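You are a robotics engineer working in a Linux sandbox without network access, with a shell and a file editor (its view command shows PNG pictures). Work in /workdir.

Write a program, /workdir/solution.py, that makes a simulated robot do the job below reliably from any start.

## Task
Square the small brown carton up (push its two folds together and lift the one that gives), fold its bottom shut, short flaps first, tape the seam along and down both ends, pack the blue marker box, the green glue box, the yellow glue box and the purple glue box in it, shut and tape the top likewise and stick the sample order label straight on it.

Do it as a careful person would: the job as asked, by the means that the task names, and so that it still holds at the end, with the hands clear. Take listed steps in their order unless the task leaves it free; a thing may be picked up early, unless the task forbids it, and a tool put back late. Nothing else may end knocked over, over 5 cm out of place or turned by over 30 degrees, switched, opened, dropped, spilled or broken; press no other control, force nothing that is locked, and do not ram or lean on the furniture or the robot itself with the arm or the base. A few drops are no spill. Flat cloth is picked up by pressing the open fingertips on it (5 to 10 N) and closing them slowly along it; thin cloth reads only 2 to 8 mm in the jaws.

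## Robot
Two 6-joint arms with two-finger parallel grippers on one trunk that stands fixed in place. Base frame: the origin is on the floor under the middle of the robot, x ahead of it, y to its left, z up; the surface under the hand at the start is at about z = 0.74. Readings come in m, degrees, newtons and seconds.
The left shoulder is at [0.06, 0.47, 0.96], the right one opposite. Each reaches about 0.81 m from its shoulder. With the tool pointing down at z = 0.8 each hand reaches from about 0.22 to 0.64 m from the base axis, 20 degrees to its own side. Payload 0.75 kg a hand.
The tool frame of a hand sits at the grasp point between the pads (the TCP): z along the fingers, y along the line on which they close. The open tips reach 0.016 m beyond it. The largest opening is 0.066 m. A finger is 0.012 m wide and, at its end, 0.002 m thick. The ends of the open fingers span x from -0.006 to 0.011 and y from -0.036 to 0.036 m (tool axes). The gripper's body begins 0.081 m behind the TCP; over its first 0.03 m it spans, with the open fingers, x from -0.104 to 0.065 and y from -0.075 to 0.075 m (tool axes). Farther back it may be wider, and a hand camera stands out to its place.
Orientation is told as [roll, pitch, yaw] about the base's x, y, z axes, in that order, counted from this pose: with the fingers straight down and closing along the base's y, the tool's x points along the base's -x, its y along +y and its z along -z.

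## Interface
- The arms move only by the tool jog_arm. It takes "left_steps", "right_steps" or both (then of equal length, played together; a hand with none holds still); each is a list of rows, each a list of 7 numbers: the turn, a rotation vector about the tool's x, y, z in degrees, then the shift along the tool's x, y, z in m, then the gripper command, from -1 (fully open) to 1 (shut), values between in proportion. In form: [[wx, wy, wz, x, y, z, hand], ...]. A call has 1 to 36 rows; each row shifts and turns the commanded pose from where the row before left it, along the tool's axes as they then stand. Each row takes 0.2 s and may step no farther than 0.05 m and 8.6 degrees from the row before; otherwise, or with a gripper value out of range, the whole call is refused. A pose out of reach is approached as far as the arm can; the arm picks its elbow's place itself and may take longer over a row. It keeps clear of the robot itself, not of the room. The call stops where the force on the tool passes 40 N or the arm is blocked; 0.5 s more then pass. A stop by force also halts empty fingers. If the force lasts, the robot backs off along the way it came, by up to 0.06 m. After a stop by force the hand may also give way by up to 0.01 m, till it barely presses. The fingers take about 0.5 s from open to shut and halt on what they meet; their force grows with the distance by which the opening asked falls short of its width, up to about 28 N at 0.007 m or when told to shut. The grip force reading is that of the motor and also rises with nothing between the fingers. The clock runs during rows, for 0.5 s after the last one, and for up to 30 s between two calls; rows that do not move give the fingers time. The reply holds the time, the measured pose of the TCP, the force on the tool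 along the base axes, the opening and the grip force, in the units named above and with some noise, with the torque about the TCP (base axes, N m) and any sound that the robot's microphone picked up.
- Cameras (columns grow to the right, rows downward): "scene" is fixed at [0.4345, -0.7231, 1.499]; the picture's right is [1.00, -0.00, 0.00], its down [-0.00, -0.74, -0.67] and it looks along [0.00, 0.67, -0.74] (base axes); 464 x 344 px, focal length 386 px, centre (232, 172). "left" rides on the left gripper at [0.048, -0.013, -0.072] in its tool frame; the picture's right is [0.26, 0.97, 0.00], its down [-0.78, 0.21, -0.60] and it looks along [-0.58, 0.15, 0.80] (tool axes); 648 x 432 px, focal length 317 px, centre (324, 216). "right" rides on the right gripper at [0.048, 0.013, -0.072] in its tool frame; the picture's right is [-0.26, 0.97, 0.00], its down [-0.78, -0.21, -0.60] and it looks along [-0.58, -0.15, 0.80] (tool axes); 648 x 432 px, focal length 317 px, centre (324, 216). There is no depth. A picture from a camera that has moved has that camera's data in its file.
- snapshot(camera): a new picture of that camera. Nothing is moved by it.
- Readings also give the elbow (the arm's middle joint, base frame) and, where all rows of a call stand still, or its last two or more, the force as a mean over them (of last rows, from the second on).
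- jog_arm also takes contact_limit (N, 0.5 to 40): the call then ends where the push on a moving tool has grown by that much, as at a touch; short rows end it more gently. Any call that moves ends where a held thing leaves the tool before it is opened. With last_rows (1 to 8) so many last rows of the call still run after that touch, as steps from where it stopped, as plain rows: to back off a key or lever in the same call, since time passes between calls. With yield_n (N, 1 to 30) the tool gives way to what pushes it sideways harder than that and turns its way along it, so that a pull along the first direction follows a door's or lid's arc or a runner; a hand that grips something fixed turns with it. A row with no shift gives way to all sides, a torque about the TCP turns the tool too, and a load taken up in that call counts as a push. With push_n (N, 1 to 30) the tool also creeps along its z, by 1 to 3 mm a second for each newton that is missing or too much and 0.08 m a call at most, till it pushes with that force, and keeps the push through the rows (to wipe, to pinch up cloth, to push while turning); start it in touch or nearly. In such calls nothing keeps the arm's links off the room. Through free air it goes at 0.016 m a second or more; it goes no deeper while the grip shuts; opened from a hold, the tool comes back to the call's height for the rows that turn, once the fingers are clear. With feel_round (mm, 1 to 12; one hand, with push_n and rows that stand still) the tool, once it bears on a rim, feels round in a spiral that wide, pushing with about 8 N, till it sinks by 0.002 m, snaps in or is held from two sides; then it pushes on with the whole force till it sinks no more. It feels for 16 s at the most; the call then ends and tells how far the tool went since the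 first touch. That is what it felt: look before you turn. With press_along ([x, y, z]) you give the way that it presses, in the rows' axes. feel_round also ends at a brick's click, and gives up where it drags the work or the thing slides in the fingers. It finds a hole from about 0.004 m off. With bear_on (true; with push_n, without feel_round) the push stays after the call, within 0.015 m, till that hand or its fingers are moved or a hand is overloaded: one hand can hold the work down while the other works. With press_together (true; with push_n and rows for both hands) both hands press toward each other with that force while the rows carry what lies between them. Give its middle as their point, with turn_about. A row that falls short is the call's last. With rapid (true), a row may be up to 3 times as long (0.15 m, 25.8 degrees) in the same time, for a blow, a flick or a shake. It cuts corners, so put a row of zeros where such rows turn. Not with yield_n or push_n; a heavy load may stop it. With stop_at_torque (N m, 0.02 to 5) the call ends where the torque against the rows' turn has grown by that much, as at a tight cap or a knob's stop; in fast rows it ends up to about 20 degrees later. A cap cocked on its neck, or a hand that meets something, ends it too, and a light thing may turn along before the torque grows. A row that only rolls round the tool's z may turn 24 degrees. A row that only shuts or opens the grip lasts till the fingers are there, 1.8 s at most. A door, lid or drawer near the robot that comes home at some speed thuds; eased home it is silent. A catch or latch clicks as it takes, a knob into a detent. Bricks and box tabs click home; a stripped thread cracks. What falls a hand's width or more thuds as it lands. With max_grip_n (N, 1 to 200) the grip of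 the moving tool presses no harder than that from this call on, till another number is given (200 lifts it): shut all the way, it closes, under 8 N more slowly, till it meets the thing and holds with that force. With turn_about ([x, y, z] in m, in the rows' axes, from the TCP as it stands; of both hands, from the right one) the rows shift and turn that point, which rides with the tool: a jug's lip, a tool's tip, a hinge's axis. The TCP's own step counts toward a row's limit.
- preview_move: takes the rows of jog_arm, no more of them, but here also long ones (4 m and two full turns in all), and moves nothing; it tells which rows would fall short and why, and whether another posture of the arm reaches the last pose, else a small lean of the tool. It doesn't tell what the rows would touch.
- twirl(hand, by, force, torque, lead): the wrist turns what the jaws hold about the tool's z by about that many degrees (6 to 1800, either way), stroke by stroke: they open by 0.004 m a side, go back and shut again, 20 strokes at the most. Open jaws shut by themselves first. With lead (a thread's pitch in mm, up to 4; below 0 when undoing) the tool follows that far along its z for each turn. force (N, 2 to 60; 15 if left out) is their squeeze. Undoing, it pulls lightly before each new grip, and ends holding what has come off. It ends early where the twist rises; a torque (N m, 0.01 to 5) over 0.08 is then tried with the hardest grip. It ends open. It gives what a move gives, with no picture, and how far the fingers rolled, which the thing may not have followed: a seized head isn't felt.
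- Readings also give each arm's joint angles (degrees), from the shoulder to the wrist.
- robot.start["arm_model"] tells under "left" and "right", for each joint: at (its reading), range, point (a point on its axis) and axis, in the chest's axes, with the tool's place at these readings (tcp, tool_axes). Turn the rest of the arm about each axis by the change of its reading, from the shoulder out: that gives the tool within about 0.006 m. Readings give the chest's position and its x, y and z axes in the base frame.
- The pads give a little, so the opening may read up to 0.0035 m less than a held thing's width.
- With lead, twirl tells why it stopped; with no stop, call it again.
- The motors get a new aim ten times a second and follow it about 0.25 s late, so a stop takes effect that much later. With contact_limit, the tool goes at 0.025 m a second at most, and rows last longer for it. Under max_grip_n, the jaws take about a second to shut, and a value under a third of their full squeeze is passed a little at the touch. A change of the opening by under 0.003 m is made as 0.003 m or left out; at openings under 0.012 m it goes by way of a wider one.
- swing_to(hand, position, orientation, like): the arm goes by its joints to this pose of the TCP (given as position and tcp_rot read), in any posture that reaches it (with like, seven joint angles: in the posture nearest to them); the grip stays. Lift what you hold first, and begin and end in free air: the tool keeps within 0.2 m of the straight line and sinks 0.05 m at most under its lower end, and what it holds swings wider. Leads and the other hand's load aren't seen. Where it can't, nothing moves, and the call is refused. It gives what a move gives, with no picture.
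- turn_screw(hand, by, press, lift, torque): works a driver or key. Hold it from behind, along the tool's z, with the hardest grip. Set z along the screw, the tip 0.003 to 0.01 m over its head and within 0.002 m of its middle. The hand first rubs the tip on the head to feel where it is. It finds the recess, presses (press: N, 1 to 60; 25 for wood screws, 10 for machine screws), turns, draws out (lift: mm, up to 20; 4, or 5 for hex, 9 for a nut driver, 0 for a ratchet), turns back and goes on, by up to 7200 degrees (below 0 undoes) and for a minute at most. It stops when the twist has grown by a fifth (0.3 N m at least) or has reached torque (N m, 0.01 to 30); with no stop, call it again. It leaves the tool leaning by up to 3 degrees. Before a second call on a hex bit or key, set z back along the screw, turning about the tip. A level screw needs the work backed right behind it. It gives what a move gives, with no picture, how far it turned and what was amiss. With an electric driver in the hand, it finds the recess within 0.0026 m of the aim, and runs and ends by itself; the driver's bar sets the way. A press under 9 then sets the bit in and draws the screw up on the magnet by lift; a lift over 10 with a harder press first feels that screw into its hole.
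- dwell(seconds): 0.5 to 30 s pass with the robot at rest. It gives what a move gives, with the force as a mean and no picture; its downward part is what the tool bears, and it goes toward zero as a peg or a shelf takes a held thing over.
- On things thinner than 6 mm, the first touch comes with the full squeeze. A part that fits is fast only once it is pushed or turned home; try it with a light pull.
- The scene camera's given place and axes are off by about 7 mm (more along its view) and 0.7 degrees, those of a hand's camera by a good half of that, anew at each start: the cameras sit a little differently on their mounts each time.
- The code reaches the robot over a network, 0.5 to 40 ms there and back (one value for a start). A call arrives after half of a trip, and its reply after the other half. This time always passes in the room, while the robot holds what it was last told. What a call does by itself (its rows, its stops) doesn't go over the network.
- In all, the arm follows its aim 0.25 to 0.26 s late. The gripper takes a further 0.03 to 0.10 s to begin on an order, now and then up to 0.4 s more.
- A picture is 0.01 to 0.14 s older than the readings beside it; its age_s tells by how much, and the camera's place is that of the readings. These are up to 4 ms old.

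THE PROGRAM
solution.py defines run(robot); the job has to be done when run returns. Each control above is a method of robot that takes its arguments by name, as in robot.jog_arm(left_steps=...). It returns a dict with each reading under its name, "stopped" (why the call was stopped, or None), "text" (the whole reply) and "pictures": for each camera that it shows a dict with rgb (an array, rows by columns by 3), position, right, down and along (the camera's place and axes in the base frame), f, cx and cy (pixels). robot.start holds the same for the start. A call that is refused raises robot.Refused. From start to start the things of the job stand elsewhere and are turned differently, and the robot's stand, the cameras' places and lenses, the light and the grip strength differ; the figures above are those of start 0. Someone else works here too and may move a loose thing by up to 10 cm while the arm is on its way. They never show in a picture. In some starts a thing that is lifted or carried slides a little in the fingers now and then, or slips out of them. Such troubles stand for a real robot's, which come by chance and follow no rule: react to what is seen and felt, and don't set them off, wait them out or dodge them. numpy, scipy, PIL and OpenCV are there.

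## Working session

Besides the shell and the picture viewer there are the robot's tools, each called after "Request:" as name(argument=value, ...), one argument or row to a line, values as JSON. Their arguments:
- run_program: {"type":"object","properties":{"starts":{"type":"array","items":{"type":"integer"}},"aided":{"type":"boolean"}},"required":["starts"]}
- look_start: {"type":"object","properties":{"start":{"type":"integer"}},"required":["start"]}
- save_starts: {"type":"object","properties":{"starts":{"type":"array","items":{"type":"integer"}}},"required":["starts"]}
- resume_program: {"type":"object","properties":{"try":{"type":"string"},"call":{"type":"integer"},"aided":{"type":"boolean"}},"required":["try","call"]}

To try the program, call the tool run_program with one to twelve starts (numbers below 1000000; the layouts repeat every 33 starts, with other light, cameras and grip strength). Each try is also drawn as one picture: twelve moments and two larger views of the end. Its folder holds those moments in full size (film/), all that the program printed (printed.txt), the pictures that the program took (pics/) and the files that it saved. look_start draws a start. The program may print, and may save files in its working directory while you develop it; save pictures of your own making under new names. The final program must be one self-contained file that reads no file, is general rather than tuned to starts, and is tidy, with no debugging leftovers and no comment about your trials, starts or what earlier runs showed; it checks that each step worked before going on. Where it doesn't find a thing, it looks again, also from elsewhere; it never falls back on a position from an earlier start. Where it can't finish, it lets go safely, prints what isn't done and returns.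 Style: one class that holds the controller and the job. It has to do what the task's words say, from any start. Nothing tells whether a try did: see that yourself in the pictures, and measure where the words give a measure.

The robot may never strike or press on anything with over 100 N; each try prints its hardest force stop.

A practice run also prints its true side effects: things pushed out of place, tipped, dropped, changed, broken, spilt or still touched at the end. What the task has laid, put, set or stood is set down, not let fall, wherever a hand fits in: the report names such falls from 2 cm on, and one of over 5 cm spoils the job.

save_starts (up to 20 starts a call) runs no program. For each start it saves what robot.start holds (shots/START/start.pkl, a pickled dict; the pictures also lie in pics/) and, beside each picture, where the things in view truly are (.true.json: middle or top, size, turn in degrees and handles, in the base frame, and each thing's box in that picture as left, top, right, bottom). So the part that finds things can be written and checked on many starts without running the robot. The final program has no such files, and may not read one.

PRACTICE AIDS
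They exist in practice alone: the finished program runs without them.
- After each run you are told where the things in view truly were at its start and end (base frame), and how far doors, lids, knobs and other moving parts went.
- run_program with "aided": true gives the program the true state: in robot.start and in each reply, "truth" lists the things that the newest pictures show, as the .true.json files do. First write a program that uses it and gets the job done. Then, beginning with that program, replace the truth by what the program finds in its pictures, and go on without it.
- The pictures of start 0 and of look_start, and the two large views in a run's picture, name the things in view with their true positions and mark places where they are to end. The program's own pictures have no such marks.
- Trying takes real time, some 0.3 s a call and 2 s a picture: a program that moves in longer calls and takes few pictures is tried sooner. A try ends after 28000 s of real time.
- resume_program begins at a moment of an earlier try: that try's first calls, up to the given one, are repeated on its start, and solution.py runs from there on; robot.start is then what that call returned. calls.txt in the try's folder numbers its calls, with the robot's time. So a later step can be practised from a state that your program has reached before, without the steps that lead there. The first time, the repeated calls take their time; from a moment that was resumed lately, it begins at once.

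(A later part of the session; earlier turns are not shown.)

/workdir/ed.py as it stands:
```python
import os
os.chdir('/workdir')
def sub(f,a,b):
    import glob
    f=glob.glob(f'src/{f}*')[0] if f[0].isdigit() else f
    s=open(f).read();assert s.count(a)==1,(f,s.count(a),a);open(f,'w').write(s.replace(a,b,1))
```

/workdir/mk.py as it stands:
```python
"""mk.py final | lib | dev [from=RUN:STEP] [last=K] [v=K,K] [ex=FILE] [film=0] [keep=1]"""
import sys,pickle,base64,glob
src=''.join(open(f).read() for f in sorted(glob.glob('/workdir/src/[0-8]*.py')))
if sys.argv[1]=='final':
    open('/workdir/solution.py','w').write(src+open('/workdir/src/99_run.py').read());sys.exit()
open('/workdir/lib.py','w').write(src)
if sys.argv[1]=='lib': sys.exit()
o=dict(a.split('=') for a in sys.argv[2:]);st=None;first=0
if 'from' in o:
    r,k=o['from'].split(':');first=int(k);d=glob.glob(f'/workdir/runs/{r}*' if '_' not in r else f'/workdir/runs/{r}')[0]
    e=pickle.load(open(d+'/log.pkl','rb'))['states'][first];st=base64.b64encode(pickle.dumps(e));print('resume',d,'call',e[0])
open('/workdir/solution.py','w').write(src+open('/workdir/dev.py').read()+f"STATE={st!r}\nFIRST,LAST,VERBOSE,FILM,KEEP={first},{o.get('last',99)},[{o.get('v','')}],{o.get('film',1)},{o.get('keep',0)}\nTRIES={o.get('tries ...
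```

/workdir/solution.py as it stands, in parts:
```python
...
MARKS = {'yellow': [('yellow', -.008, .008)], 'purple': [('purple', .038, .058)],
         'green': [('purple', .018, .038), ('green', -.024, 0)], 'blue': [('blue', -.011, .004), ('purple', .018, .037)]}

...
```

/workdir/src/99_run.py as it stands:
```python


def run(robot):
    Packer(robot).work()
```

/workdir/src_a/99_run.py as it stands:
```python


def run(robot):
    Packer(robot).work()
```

```bash
cd /workdir && for d in runs/13[1268]_* runs/12[5-9]_*; do [ -f $d/out.txt ] || continue; echo -n "$(echo $d | cut -c15-) "; awk '/pack the green/{f=1} /== 13/{f=0} f' $d/out.txt | grep -E "inside|do nudge" | sed -E 's/.*inside ([pg]=-?[0-9]+).* p\((-?[0-9]+),.* g\((-?[0-9]+),.*/\1[\2,\3]/; s/.*do nudge.*/N/' | tr '\n' ' '; echo; done 2>/dev/null
```

```text
320 p=47[44,-16] N p=31[30,-20] g=-18[30,-20] 
321 p=47[47,-12] N p=37[34,-13] g=-12[34,-13] 
322 p=48[46,-13] N p=38[34,-14] g=-12[34,-14] 
323 p=45[46,-14] N p=36[33,-15] g=-14[33,-15] 
324 p=46[47,-13] N p=35[34,-13] g=-15[34,-13] 
325 p=47[44,-13] N p=33[29,-19] g=-17[29,-19] 
326 p=46[47,-13] N p=37[35,-13] g=-14[35,-13] 
327 p=46[45,-11] N p=37[34,-13] g=-14[34,-13] 
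328 p=46[44,-12] N p=35[34,-14] g=-15[34,-14] 
329 p=46[46,-12] N p=38[34,-13] g=-12[34,-13] 
330 p=43[44,-14] N p=37[34,-15] g=-13[34,-15] 
331 p=51[48,-14] N p=35[34,-13] g=-14[34,-13] 
332 p=51[49,-11] N p=35[35,-13] g=-14[35,-13] 
350 p=47[48,-11] N p=38[36,-11] g=-13[36,-11] 
355 p=45[45,-13] N p=37[34,-13] g=-12[34,-13] 
333 
334 p=54[52,-10] N p=36[34,-14] g=-13[34,-14] 
335 p=44[42,-12] N p=36[34,-14] g=-13[34,-14] 
336 p=58[55,-10] N p=36[36,-12] g=-13[36,-12] 
337 p=48[46,-13] N p=36[34,-14] g=-13[34,-14] 
362 p=50[50,-13] N p=36[35,-13] g=-13[35,-13] 
366 p=50[50,-12] N p=34[33,-14] g=-15[33,-14] 
368 p=48[45,-14] N p=26[27,-22] g=-21[27,-22] 
372 p=46[46,-14] N p=34[33,-15] g=-15[33,-15] 
378 p=44[44,-13] N p=36[35,-13] g=-13[35,-13] 
380 p=58[56,-9] N p=34[33,-14] g=-15[33,-14] 
383 p=50[51,-9] N p=36[37,-11] g=-13[37,-11] 
387 p=50[48,-13] N p=36[33,-14] g=-13[33,-14] 
389 p=48[47,-12] N p=38[35,-13] g=-11[35,-13] 
307 p=54[53,-9] N p=40[35,-12] N p=39[34,-14] N p=38[34,-14] g=-12[34,-14] 
308 p=51[49,-11] N p=35[34,-14] g=-15[34,-14] 
312 p=45[46,-13] N p=35[34,-14] g=-14[34,-14] 
313 p=43[44,-13] N p=38[34,-13] g=-12[34,-13] 
314 p=49[48,-9] N p=39[36,-11] N p=39[34,-13] N p=39[33,-14] g=4[33,-14] p=38[33,-14] g=-13[33,-14] 
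315 p=45[46,-14] N p=37[34,-13] g=-12[34,-13] 
316 p=55[53,-11] N p=37[35,-13] g=-14[35,-13] 
317 
318 p=51[49,-8] N p=38[34,-14] g=-13[34,-14] 
319 p=46[44,-14] N p=27[26,-23] g=-22[26,-23] 
317 
```

```bash
cd /workdir && python3 - <<'E'
from ed import *
sub('00',"""'green': [('purple', .018, .038), ('green', -.024, 0)], 'blue': [('blue', -.011, .004), ('purple', .018, .037)]}""",
"""'green': [('purple', .021, .039), ('green', -.019, -.007)], 'blue': [('blue', -.011, .004), ('purple', .021, .038)]}""")
E
python3 mk.py dev from=138_start368:12 last=14 tries=8 && sed -i "s/'green': \[('purple', .021, .039)/'green': [('purple', .011, .039)/" solution.py && grep -n "'green': \[(" solution.py
```

```text
resume /workdir/runs/138_start368 call 343
67:         'green': [('purple', .011, .039), ('green', -.019, -.007)], 'blue': [('blue', -.011, .004), ('purple', .021, .038)]}
```

Request:
resume_program(
  try="138_start368",
  call=343,
  aided=true,
)

```text
start 368: the program ran to its end; ended at 882 s after 105 calls; force stops 0; side effects: none; picture: runs/139_start368/film.png
truly, at the start (base frame, m): blue marker box middle [0.618, 0.383, 0.76], turned 100.0 degrees; small brown carton inside top [0.301, 0.062, 0.828], turned -75.0 degrees; green glue box middle [0.552, 0.028, 0.761], turned -62.0 degrees; yellow glue box middle [0.323, 0.303, 0.754], turned -103.0 degrees; purple glue box middle [0.266, 0.462, 0.754], turned 16.0 degrees; sample order label middle [0.385, -0.283, 0.815], turned -86.0 degrees; small brown carton back wall middle [0.387, -0.091, 0.752], turned to 178.0 degrees (shut 90.0, open 0.0); small brown carton back bottom flap middle [0.297, -0.115, 0.752], turned to 0.0 degrees (shut 90.0, open 0.0); small brown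 carton back top flap middle [0.478, -0.067, 0.752], turned to 0.0 degrees (shut 90.0, open 0.0); small brown carton front bottom flap middle [0.254, 0.05, 0.742], turned to 0.0 degrees (shut 90.0, open 0.0); small brown carton left wall middle [0.335, 0.107, 0.749], turned to 2.0 degrees (shut 90.0, open 0.0); small brown carton left bottom flap middle [0.248, 0.085, 0.749], turned to 0.0 degrees (shut 90.0, open 0.0); small brown carton front top flap middle [0.435, 0.097, 0.742], turned to 0.0 degrees (shut 90.0, open 0.0); small brown carton left top flap middle [0.422, 0.13, 0.749], turned to 0.0 degrees (shut 90.0, open 0.0); label feeder middle [0.411, -0.281, 0.777], turned -86.0 degrees
truly, at the end (base frame, m): small brown carton middle [0.356, -0.138, 0.792], turned 159.0 degrees; blue marker box middle [0.377, -0.064, 0.806], turned -111.0 degrees; green glue box middle [0.361, -0.079, 0.765], turned -109.0 degrees; yellow glue box middle [0.407, -0.002, 0.761], turned 159.0 degrees; purple glue box middle [0.406, -0.095, 0.761], turned 71.0 degrees; sample order label middle [0.385, -0.283, 0.815], turned -86.0 degrees; small brown carton front top flap middle [0.35, -0.153, 0.883], turned to -21.6 degrees (shut 90.0, open 0.0); small brown carton back top flap middle [0.418, 0.041, 0.883], turned to -21.2 degrees (shut 90.0, open 0.0); small brown carton right top flap middle [0.31, -0.026, 0.829], turned to 103.8 degrees (shut 90.0, open 0.0); small brown carton back wall middle [0.412, 0.026, 0.792], turned to 92.2 degrees (shut 90.0, open 0.0); label feeder middle [0.411, -0.281, 0.777], turned -86.0 degrees; small brown carton left top flap middle [0.458, -0.086, 0.829], turned to 103.8 degrees (shut 90.0, open 0.0); small brown carton right wall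 middle [0.27, -0.012, 0.792], turned to 87.8 degrees (shut 90.0, open 0.0); small brown carton left wall middle [0.498, -0.099, 0.792], turned to 87.8 degrees (shut 90.0, open 0.0); small brown carton right bottom flap middle [0.311, -0.026, 0.746], turned to 89.9 degrees (shut 90.0, open 0.0); small brown carton left bottom flap middle [0.457, -0.085, 0.746], turned to 89.9 degrees (shut 90.0, open 0.0)
truly, parts that move: small brown carton back wall turns from 90 (shut) to 0 (open) degrees: 178 at the start, 46 to 178 on the way, 92.2 at the end; small brown carton back bottom flap turns from 90 (shut) to 0 (open) degrees: 0 at the start, 0 to 90.6 on the way, 90.2 at the end; small brown carton back top flap turns from 90 (shut) to 0 (open) degrees: 0 at the start, -42.4 to 2 on the way, -21.2 at the end; small brown carton front bottom flap turns from 90 (shut) to 0 (open) degrees: 0 at the start, -0.2 to 90.6 on the way, 90.2 at the end; small brown carton left wall turns from 90 (shut) to 0 (open) degrees: 2 at the start, 2 to 134 on the way, 87.8 at the end; small brown carton left bottom flap turns from 90 (shut) to 0 (open) degrees: 0 at the start, -0.5 to 172 on the way, 89.9 at the end; small brown carton front top flap turns from 90 (shut) to 0 (open) degrees: 0 at the start, -43.1 to 2.7 on the way, -21.6 at the end; small brown carton left top flap turns from 90 (shut) to 0 (open) degrees: 0 at the start, -40.9 to 172 on the way, 103.8 at the end
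```

```bash
cd /workdir && cut -c1-200 runs/139_start368/out.txt | grep -v conf
```

```text
== 12 pack the green box n343 t654
  do pick [0, 22, 0] [0]
  inspect 354 (-1,0,2,0,-1,0) 0.99 109 
  do lower [0, 0] [0]
  inspect 357 (0,0,1,0,0,0) 0.99 75 
  inside p=48,-84 y(3,59,21,0,0) p(45,-29,21,-88,0) g(-12,-30,25,-89,0)
  do nudge [12, 180] [0]
  inside p=34,-84 y(3,59,21,0,0) p(34,-29,21,-88,0) g(-14,-30,25,-88,0)
  inside g=-15,-76 y(3,59,21,0,0) p(34,-29,21,-88,0) g(-14,-30,25,-88,0)
[376] end B(340,-44,792) y153 t90 BB90 BT-21 FT-22 LT-21 LW88 RB90 RT-20 
== 13 pack the blue box n376 t716
  do action [78, 78] [0, 1]
  see 391 carton  (379,24,-25,91,-16,-23,-18,-25) moved(-1,-1,0) err(2,1,0) 0.93 290
  do carry_off [0, 10, 0, 0.025] [0]
  inspect 402 (-5,0,2,0,-1,0) 0.99 125 
  do put [1] [0]
  do pick [180, 22, 0] [0]
  inspect 415 (1,0,3,0,-2,0) 0.95 77 
  do lower [0, 0] [0]
  inspect 419 (0,0,0,0,1,0) 0.97 84 
  inside b=-6,-76 y(3,58,21,0,0) p(34,-29,21,-88,0) g(-13,-30,25,-88,0) b(-3,-10,66,-90,0)
  inside p=32,-84 y(3,58,21,0,0) p(34,-29,21,-88,0) g(-13,-30,25,-88,0) b(-3,-10,66,-90,0)
[433] end B(343,-56,792) y155 t90 BB90 BT-21 FB90 FT-22 LT-21 LW88 RB90 RT-20 
== 14 fold the short top flaps n433 t853
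  do action [0, 18] [0, 0]
  see 446 carton  (386,-54,-20,91,-21,100,-18,100) moved(0,1,0) err(2,2,1) 0.93 298
[448] end B(356,-138,792) y159 t90 BT-21 FT-22 LB90 LT104 LW88 RB90 RT104 
time 881.6 calls 448
```

```bash
cd /workdir && sed -i "s/'green': \[('purple', .011, .039)/'green': [('purple', -.007, .039)/" solution.py && grep -n "'green': \[(" solution.py
```

```text
67:         'green': [('purple', -.007, .039), ('green', -.019, -.007)], 'blue': [('blue', -.011, .004), ('purple', .021, .038)]}
```

Request:
resume_program(
  try="138_start368",
  call=343,
  aided=true,
)

```text
start 368: the program ran to its end; ended at 845 s after 94 calls; force stops 0; side effects: none; picture: runs/140_start368/film.png
truly, at the start (base frame, m): blue marker box middle [0.618, 0.383, 0.76], turned 100.0 degrees; small brown carton inside top [0.301, 0.062, 0.828], turned -75.0 degrees; green glue box middle [0.552, 0.028, 0.761], turned -62.0 degrees; yellow glue box middle [0.323, 0.303, 0.754], turned -103.0 degrees; purple glue box middle [0.266, 0.462, 0.754], turned 16.0 degrees; sample order label middle [0.385, -0.283, 0.815], turned -86.0 degrees; small brown carton back wall middle [0.387, -0.091, 0.752], turned to 178.0 degrees (shut 90.0, open 0.0); small brown carton back bottom flap middle [0.297, -0.115, 0.752], turned to 0.0 degrees (shut 90.0, open 0.0); small brown carton back top flap middle [0.478, -0.067, 0.752], turned to 0.0 degrees (shut 90.0, open 0.0); small brown carton front bottom flap middle [0.254, 0.05, 0.742], turned to 0.0 degrees (shut 90.0, open 0.0); small brown carton left wall middle [0.335, 0.107, 0.749], turned to 2.0 degrees (shut 90.0, open 0.0); small brown carton left bottom flap middle [0.248, 0.085, 0.749],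 turned to 0.0 degrees (shut 90.0, open 0.0); small brown carton front top flap middle [0.435, 0.097, 0.742], turned to 0.0 degrees (shut 90.0, open 0.0); small brown carton left top flap middle [0.422, 0.13, 0.749], turned to 0.0 degrees (shut 90.0, open 0.0); label feeder middle [0.411, -0.281, 0.777], turned -86.0 degrees
truly, at the end (base frame, m): small brown carton middle [0.357, -0.137, 0.792], turned 158.0 degrees; blue marker box middle [0.379, -0.062, 0.806], turned -111.0 degrees; green glue box middle [0.358, -0.076, 0.767], turned -107.0 degrees; yellow glue box middle [0.409, -0.002, 0.761], turned 158.0 degrees; purple glue box middle [0.405, -0.092, 0.761], turned 73.0 degrees; sample order label middle [0.385, -0.283, 0.815], turned -86.0 degrees; small brown carton front top flap middle [0.351, -0.152, 0.883], turned to -21.6 degrees (shut 90.0, open 0.0); small brown carton back top flap middle [0.421, 0.041, 0.883], turned to -21.2 degrees (shut 90.0, open 0.0); small brown carton right top flap middle [0.312, -0.025, 0.829], turned to 103.8 degrees (shut 90.0, open 0.0); label feeder middle [0.411, -0.281, 0.777], turned -86.0 degrees; small brown carton back wall middle [0.415, 0.026, 0.792], turned to 92.2 degrees (shut 90.0, open 0.0); small brown carton left top flap middle [0.46, -0.087, 0.829], turned to 103.9 degrees (shut 90.0, open 0.0); small brown carton right wall middle [0.273, -0.011, 0.792], turned to 87.8 degrees (shut 90.0, open 0.0); small brown carton left wall middle [0.499, -0.101, 0.792], turned to 87.8 degrees (shut 90.0, open 0.0); small brown carton left bottom flap middle [0.459, -0.086, 0.746], turned to 89.9 degrees (shut 90.0, open 0.0); blue tape gun middle [0.481, -0.478, 0.769], turned 16.0 degrees
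truly, parts that move: small brown carton back wall turns from 90 (shut) to 0 (open) degrees: 178 at the start, 92.2 to 178 on the way, 92.2 at the end; small brown carton back bottom flap turns from 90 (shut) to 0 (open) degrees: 0 at the start, 0 to 90.3 on the way, 90.2 at the end; small brown carton back top flap turns from 90 (shut) to 0 (open) degrees: 0 at the start, -21.2 to 0 on the way, -21.2 at the end; small brown carton front bottom flap turns from 90 (shut) to 0 (open) degrees: 0 at the start, 0 to 90.3 on the way, 90.2 at the end; small brown carton left wall turns from 90 (shut) to 0 (open) degrees: 2 at the start, 2 to 87.8 on the way, 87.8 at the end; small brown carton left bottom flap turns from 90 (shut) to 0 (open) degrees: 0 at the start, 0 to 90 on the way, 89.9 at the end; small brown carton front top flap turns from 90 (shut) to 0 (open) degrees: 0 at the start, -21.7 to 0 on the way, -21.6 at the end; small brown carton left top flap turns from 90 (shut) to 0 (open) degrees: 0 at the start, -28 to 172 on the way, 103.9 at the end
```

```bash
cd /workdir && cut -c1-200 runs/140_start368/out.txt | grep -v conf
```

```text
== 12 pack the green box n343 t654
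  do pick [0, 22, 0] [0]
  inspect 353 (-2,0,3,0,-1,0) 0.99 109 
  do lower [0, 0] [0]
  inspect 356 (0,0,1,0,0,0) 0.99 80 
  inside p=48,-84 y(3,59,21,0,0) p(45,-29,21,-88,0) g(-13,-29,27,-88,5)
  do nudge [12, 180] [0]
  inside p=12,-84 y(2,58,21,0,0) p(15,-29,20,-89,4) g(-34,-29,28,-89,0)
  inside g=-35,-84 y(2,58,21,0,0) p(15,-29,20,-89,4) g(-34,-29,28,-89,0)
  do nudge [12, 180] [0]
  inside g=-15,-76 y(2,58,21,0,0) p(32,-27,21,-86,6) g(-18,-29,27,-86,6)
[384] end B(349,-49,792) y154 t90 BB90 BT-21 FT-22 LT-21 LW88 RB90 RT-20 
== 13 pack the blue box n384 t741
  do carry_off [0, 10, 0, 0.025] [0]
  inspect 393 (-4,0,1,0,-1,0) 0.99 120 
  do put [1] [0]
  do pick [180, 22, 0] [0]
  inspect 406 (0,0,1,0,0,0) 0.77 74 
  do lower [0, 0] [0]
  inspect 410 (-1,0,0,0,-1,0) 0.99 85 
  inside b=0,-74 y(2,58,21,0,0) p(32,-27,21,-86,6) g(-18,-29,27,-86,6) b(-3,-8,66,-90,6)
  inside p=32,-84 y(2,58,21,0,0) p(32,-27,21,-86,6) g(-18,-29,27,-86,6) b(-3,-8,66,-90,6)
[422] end B(349,-49,792) y154 t90 BB90 BT-21 FB90 FT-22 LT-21 LW88 RB90 RT-20 
== 14 fold the short top flaps n422 t816
  do action [0, 18] [0, 0]
  see 435 carton  (388,-53,-21,91,-22,100,-15,100) moved(2,2,-1) err(2,2,1) 0.92 302
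[437] end B(357,-137,792) y158 t90 BT-21 FT-22 LB90 LT104 LW88 RT104 
time 844.8 calls 437
```

```bash
cd /workdir && awk '/== 6 tape/{f=1} /== 8 /{f=0} /== 16 /{f=1} /== 18 /{f=0} f' runs/138_start372/out.txt | cut -c1-200; cat src/60_tape.py
```

```text
== 6 tape the bottom n197 t339
  do action [28, 9] [0]
  conf 200 gun (0,0,0) 192 55
  conf 203 gun (0,0,0) 170 65
  do show_gun [20] [0]
  inspect 213 (-1,0,0,0,25,0) 0.70 153 true roller(1,-2,0) centre(1,-1,0)
  do stroke [20] [0, 0]
  conf 217 carton (0,0,0) 102 3
[226] follow 0 R(492,-89,1095) e(-4,3,0) F(10,1,-5) g22| roller(138,33,-33) model(126,2,-34) B(340,-129,876) y-20 t90 BB91 FB91 LB104 LW90 RB104 
Trying to tape the bottom: the tape does not take on the far end
  see 237 carton  (362,-44,-19,88,93,100,89,100) moved(-7,4,1) err(-2,1,0) 0.88 165
  do show_gun [20] [0]
  inspect 244 (5,0,-3,0,-13,0) 0.59 133 true roller(1,0,4) centre(1,-1,-1)
  do stroke [20] [0, 0]
  conf 247 carton (0,0,0) 98 5
    255 heard: rip
[257] follow 2 R(483,-77,1100) e(-5,3,4) F(13,3,-3) g22| roller(138,-1,-31) model(123,4,-30) B(334,-125,877) y-19 t90 BB91 FB91 LB104 LW89 RB104 
    258 heard: rip
    262 heard: rip, rip
    267 heard: rip, rip, rip, rip
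    271 heard: rip
[272] follow 0 R(77,61,1015) e(4,-3,-4) F(-7,3,-2) g22| roller(-135,-6,-26) model(-131,-4,-15) B(331,-128,876) y-20 t90 BB91 FB91 LB104 LW89 RB104 
    273 heard: rip
    275 heard: snap
  see 280 carton  (360,-41,-20,89,92,100,86,100) moved(-2,3,0) err(-2,1,0) 0.99 200
[282] end B(331,-124,876) y-20 t90 BB91 FB91 LB104 LW89 RB104 
== 7 put the gun down n282 t513
  do action [14, 0, 0] [0]
  see 290 gun  (396,-442,12) moved(4,1,1) err(-1,4,2) 0.89 121
[292] end B(331,-124,876) y-20 t90 
== 16 tape the top n484 t884
  do action [28, 9] [0]
  conf 487 gun (-1,-1,-1) 190 60
  conf 492 gun (-1,-1,-1) 186 66
  do show_gun [20] [0]
  inspect 502 (-3,0,0,1,26,0) 0.62 125 true roller(0,-3,-2) centre(0,-2,0)
Trying to tape the top: the arms cannot get at it
  do action [14, 0, 0] [0]
  see 514 gun  (389,-442,11) moved(-3,1,0) err(0,5,1) 0.84 113 0.82 111 upright 5
  do action [78, 78] [0, 1]
  conf 520 carton (0,0,0) 125 1
  see 530 carton  (386,-57,-20,90,55,100,53,100) moved(0,-2,0) err(0,0,0) 0.98 352
  do action [22, 9] [0]
  conf 534 gun (-2,-2,1) 178 62
  conf 539 gun (-1,0,1) 160 89
  do show_gun [20] [0]
  inspect 551 (-2,0,3,0,25,0) 0.19 40 true roller(-10,-3,102) centre(-10,-2,31)
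Trying to tape the top: the gun is not to be made out in the hand
  see 557 carton  (386,-55,-20,91,52,100,53,100) moved(-1,1,0) err(-1,2,0) 0.98 167
  do show_gun [20] [0]
  inspect 564 (7,0,-3,1,5,0) 0.80 191 true roller(1,-5,1) centre(1,-3,0)
  do stroke [20] [0, 0]
  conf 568 carton (0,0,0) 94 4
    577 heard: rip
[579] follow 3 R(507,-86,1012) e(-5,4,0) F(12,3,-5) g22| roller(136,2,-35) model(121,2,-34) B(357,-139,792) y160 t90 BT91 FT90 LT104 RB90 RT104 
    580 heard: rip
    584 heard: rip
    585 heard: rip
    590 heard: rip, rip, rip, rip
    594 heard: rip
[596] follow 2 R(104,57,925) e(4,-4,-9) F(-9,6,-6) g22| roller(-133,-10,-33) model(-126,-7,-17) B(359,-141,792) y160 t90 BT91 FT91 LT104 RB90 RT104 
    597 heard: rip, snap, rip
    599 heard: snap
  see 603 carton  (386,-56,-19,90,84,100,85,100) moved(0,0,1) err(-1,1,0) 0.99 193
[605] end B(359,-139,792) y161 t90 BT91 FT91 LT104 LW89 RT104 
== 17 put the gun back n605 t1153
  do action [14, 0, 0] [0]
  see 613 gun  (396,-441,10) moved(4,3,-1) err(-1,5,1) 0.85 122 0.82 120 upright 5
[615] end B(359,-139,792) y161 t90 

    # ---- The tape

    def take_gun(self):
        """Take the gun by its handle, at a slant at which the butt comes to rest on the hand."""
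        def action(slant, turn):
            def at(z):
                return {RIGHT: shifted(resting('gun', self.place['gun']) @ gun_grasp(slant, turn), z * Z)}

            self.gap[RIGHT] = .05
            self.reach(at(.07))
            self.confirm('gun', RIGHT)
            self.move(at(.04))
            self.settle(RIGHT)
            self.confirm('gun', RIGHT)
            self.probe(at(0))
            self.settle(RIGHT)
            self.grip({RIGHT: 0})
            self.expect(abs(self.opening(RIGHT) - .023) < .006, 'the gun is not in the fingers')
            self.hold_gun(inverse(gun_grasp(54)), bulk=False)
            del self.world['gun']
            self.move(at(.08 + .2 * sin(54 - slant)), speed=.05)
            self.hold_gun(self.held[RIGHT].pose)

        if not self.held[RIGHT]:
            self.perform(action, product(SLANTS, (0, 9, -9)), [RIGHT], ['gun', 'table'])

    def hold_gun(self, T, bulk=True):
        """Note how the gun sits in the hand. On its way up from its place or down to it, its bulk is known to fit."""
        points = np.vstack([beads(solid) for solid in gun_solids(T)]) if bulk else carry(T, [(.02, 0, 0)])
        self.held[RIGHT] = SimpleNamespace(name='gun', pose=T, points=points, width=.024, mass=.4, tip=carry(T, ROLLER))

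    def show_gun(self, yaw):
        """Hold the gun up before both cameras, to see where its roller is."""
        T, self.gap[LEFT] = flat_pose(.43, -.15, yaw, 1.08), OPEN
        self.reach({RIGHT: T @ inverse(self.held[RIGHT].pose)})
        self.travel({LEFT: self.vantage(LEFT, carry(T, .05 * X), T[:3, :3] @ (0, .24, .17))})
        self.expect(self.inspect(RIGHT, HANDS, .008, 2, 2), 'the gun is not to be made out in the hand')

    def return_gun(self):
        """Lay the gun down where it was at the start."""
        def action(slant, farther, turn):
            figures = self.home['gun'] + (farther, 0, turn)
            low = resting('gun', figures) @ gun_grasp(slant)
            self.reach({RIGHT: shifted(low, (.09 + .2 * sin(54 - slant)) * Z)})
            self.hold_gun(self.held[RIGHT].pose, bulk=False)
            self.move({RIGHT: shifted(low, (.02 + .2 * sin(54 - slant)) * Z)})
            self.move({RIGHT: low}, speed=.03)
            self.held[RIGHT] = None
            self.note('gun', figures)
            self.require(lambda: not (farther or turn) or self.nearness('gun', ['table']) > .004, 'the gun would touch something')
            self.grip({RIGHT: .05})
            self.shift({RIGHT: .07 * Z})

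        if self.held[RIGHT] or norm((self.place['gun'] - self.home['gun']) * [1, 1, .002]) > .042:
            self.take_gun()
            self.park(LEFT)
            self.perform(action, product(SLANTS, (0, .015, .025), (0, 9, -9)), [RIGHT], ['gun', 'table'])
            self.watch('gun', [RIGHT])

    def stroke(self, lower):
        """Roll the tape up the far end, along the seam and down the near end, while the left hand holds the flaps.
        The lower the handle is at the near end, the less the push twists the gun in the fingers."""
        def gun(x, z, rise, y=0.):
            R = np.column_stack([ry(rise) @ X, ry(rise) @ Z, -Y])
            return {RIGHT: top @ pose((x, y, z) - R @ ROLLER, R) @ inverse(self.held[RIGHT].pose)}

        def over(z, x=-.06, y=0.):
            return {LEFT: top @ tips(np.array([x, y, z]), pointing(X, 30))}

        def beside(z, y=.06):
            return {LEFT: top @ corner(np.array([.04, y, z]), pointing(-Y, 40))}

        top, self.gap[LEFT] = self.rim() @ pose(.002 * Z), OPEN
        along, force = top[:3, 0], min(9 + self.tries, 13)
        self.reach({**over(.15), **gun(.165, -.015, 78)})
        self.confirm('carton')
        self.move(over(.06))
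        self.move(over(.004), speed=.05)
        self.press({LEFT: -18 * Z})
        self.foresee(self.stance, self.place['carton'], 90, 100)
        self.move(gun(.15, -.034, 80), speed=.08)
        self.settle(RIGHT)
        self.heard = ''
        self.move(gun(.135, -.034, 80), speed=.03)
        self.press({RIGHT: 4 * Z - force * along})
        lag = self.follow(RIGHT, -along)
        self.move(gun(.135 - lag, -.004, 76), speed=.03)
        self.move(gun(.135, .012, 74), gun(.131, .022 + lag / 2, 72), speed=.03, pushes={RIGHT: 4 * Z})
        self.listen('rip', 'the tape does not take on the far end')
        self.settle(RIGHT, tolerance=.003)
        self.move(gun(.11 - 1.3 * lag, .022 + lag / 2, 72), speed=.03, pushes={RIGHT: -2 * along})
        self.move(gun(.108 - 1.3 * lag, .012, 72), speed=.02, pushes={RIGHT: -9 * Z - 2 * along})
        self.move(gun(.055, .012, 72), speed=.04)
        self.press({RIGHT: -11 * Z})
        self.move(over(.02, -.075), pushes={LEFT: 0 * Z})
        self.move(over(.04, -.09, .1), beside(.04, .1), beside(.02))
        self.move(beside(.002), speed=.04, pushes={LEFT: -15 * Z})
        self.move(gun(-.06, .012, 60), gun(-.12, .012, 50), speed=.05, pushes={RIGHT: -9 * Z - along})
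        self.move(gun(-.143, .01, 45 - .7 * lower), speed=.03, pushes={RIGHT: -2 * along})
        self.settle(RIGHT, tolerance=.003)
        self.expect('snap' not in self.heard, 'the tape has torn on the seam')
        self.listen('rip', 'the tape does not run along the seam')
        self.move(gun(-.143, -.008, 42 - lower), speed=.03, pushes={RIGHT: -3 * Z})
        for more in 0, 3:
            if not (more and 'rip' in self.heard):
                self.move(gun(-.135, -.01, 40 - lower), speed=.02, pushes={RIGHT: (force + more) * along - 3 * Z})
                self.move(gun(-.135 + self.follow(RIGHT, along), -.03, 38 - lower), speed=.03)
        self.listen('rip', 'the tape does not take on the near end')
        self.move(gun(-.16, -.026, 45 - lower), speed=.04, pushes={RIGHT: 0 * Z})
        self.move(gun(-.175, .01, 55), gun(-.19, .05, 55, -.06), speed=.04)
        for _ in range(2):
            if not self.rehearsal and 'snap' not in self.heard:
                self.shift({RIGHT: .04 * (Z - Y)}, speed=.04)
        self.listen('snap', 'the tape has not come off the gun')
        self.move(beside(.06), pushes={LEFT: 0 * Z})

    def tape(self):
        self.park(LEFT)
        self.take_gun()
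        self.perform(self.show_gun, [(20,), (0,), (40,)], [RIGHT])
        self.perform(self.stroke, [(20,), (14,), (8,), (0,)], touching=['carton'])
        self.watch('carton')
        self.expect(self.place['carton'][[4, 6]].min() > 75, 'the tape does not hold the flaps')
```

```bash
cd /workdir && python3 mk.py dev tries=8
```

```text
(no output)
```

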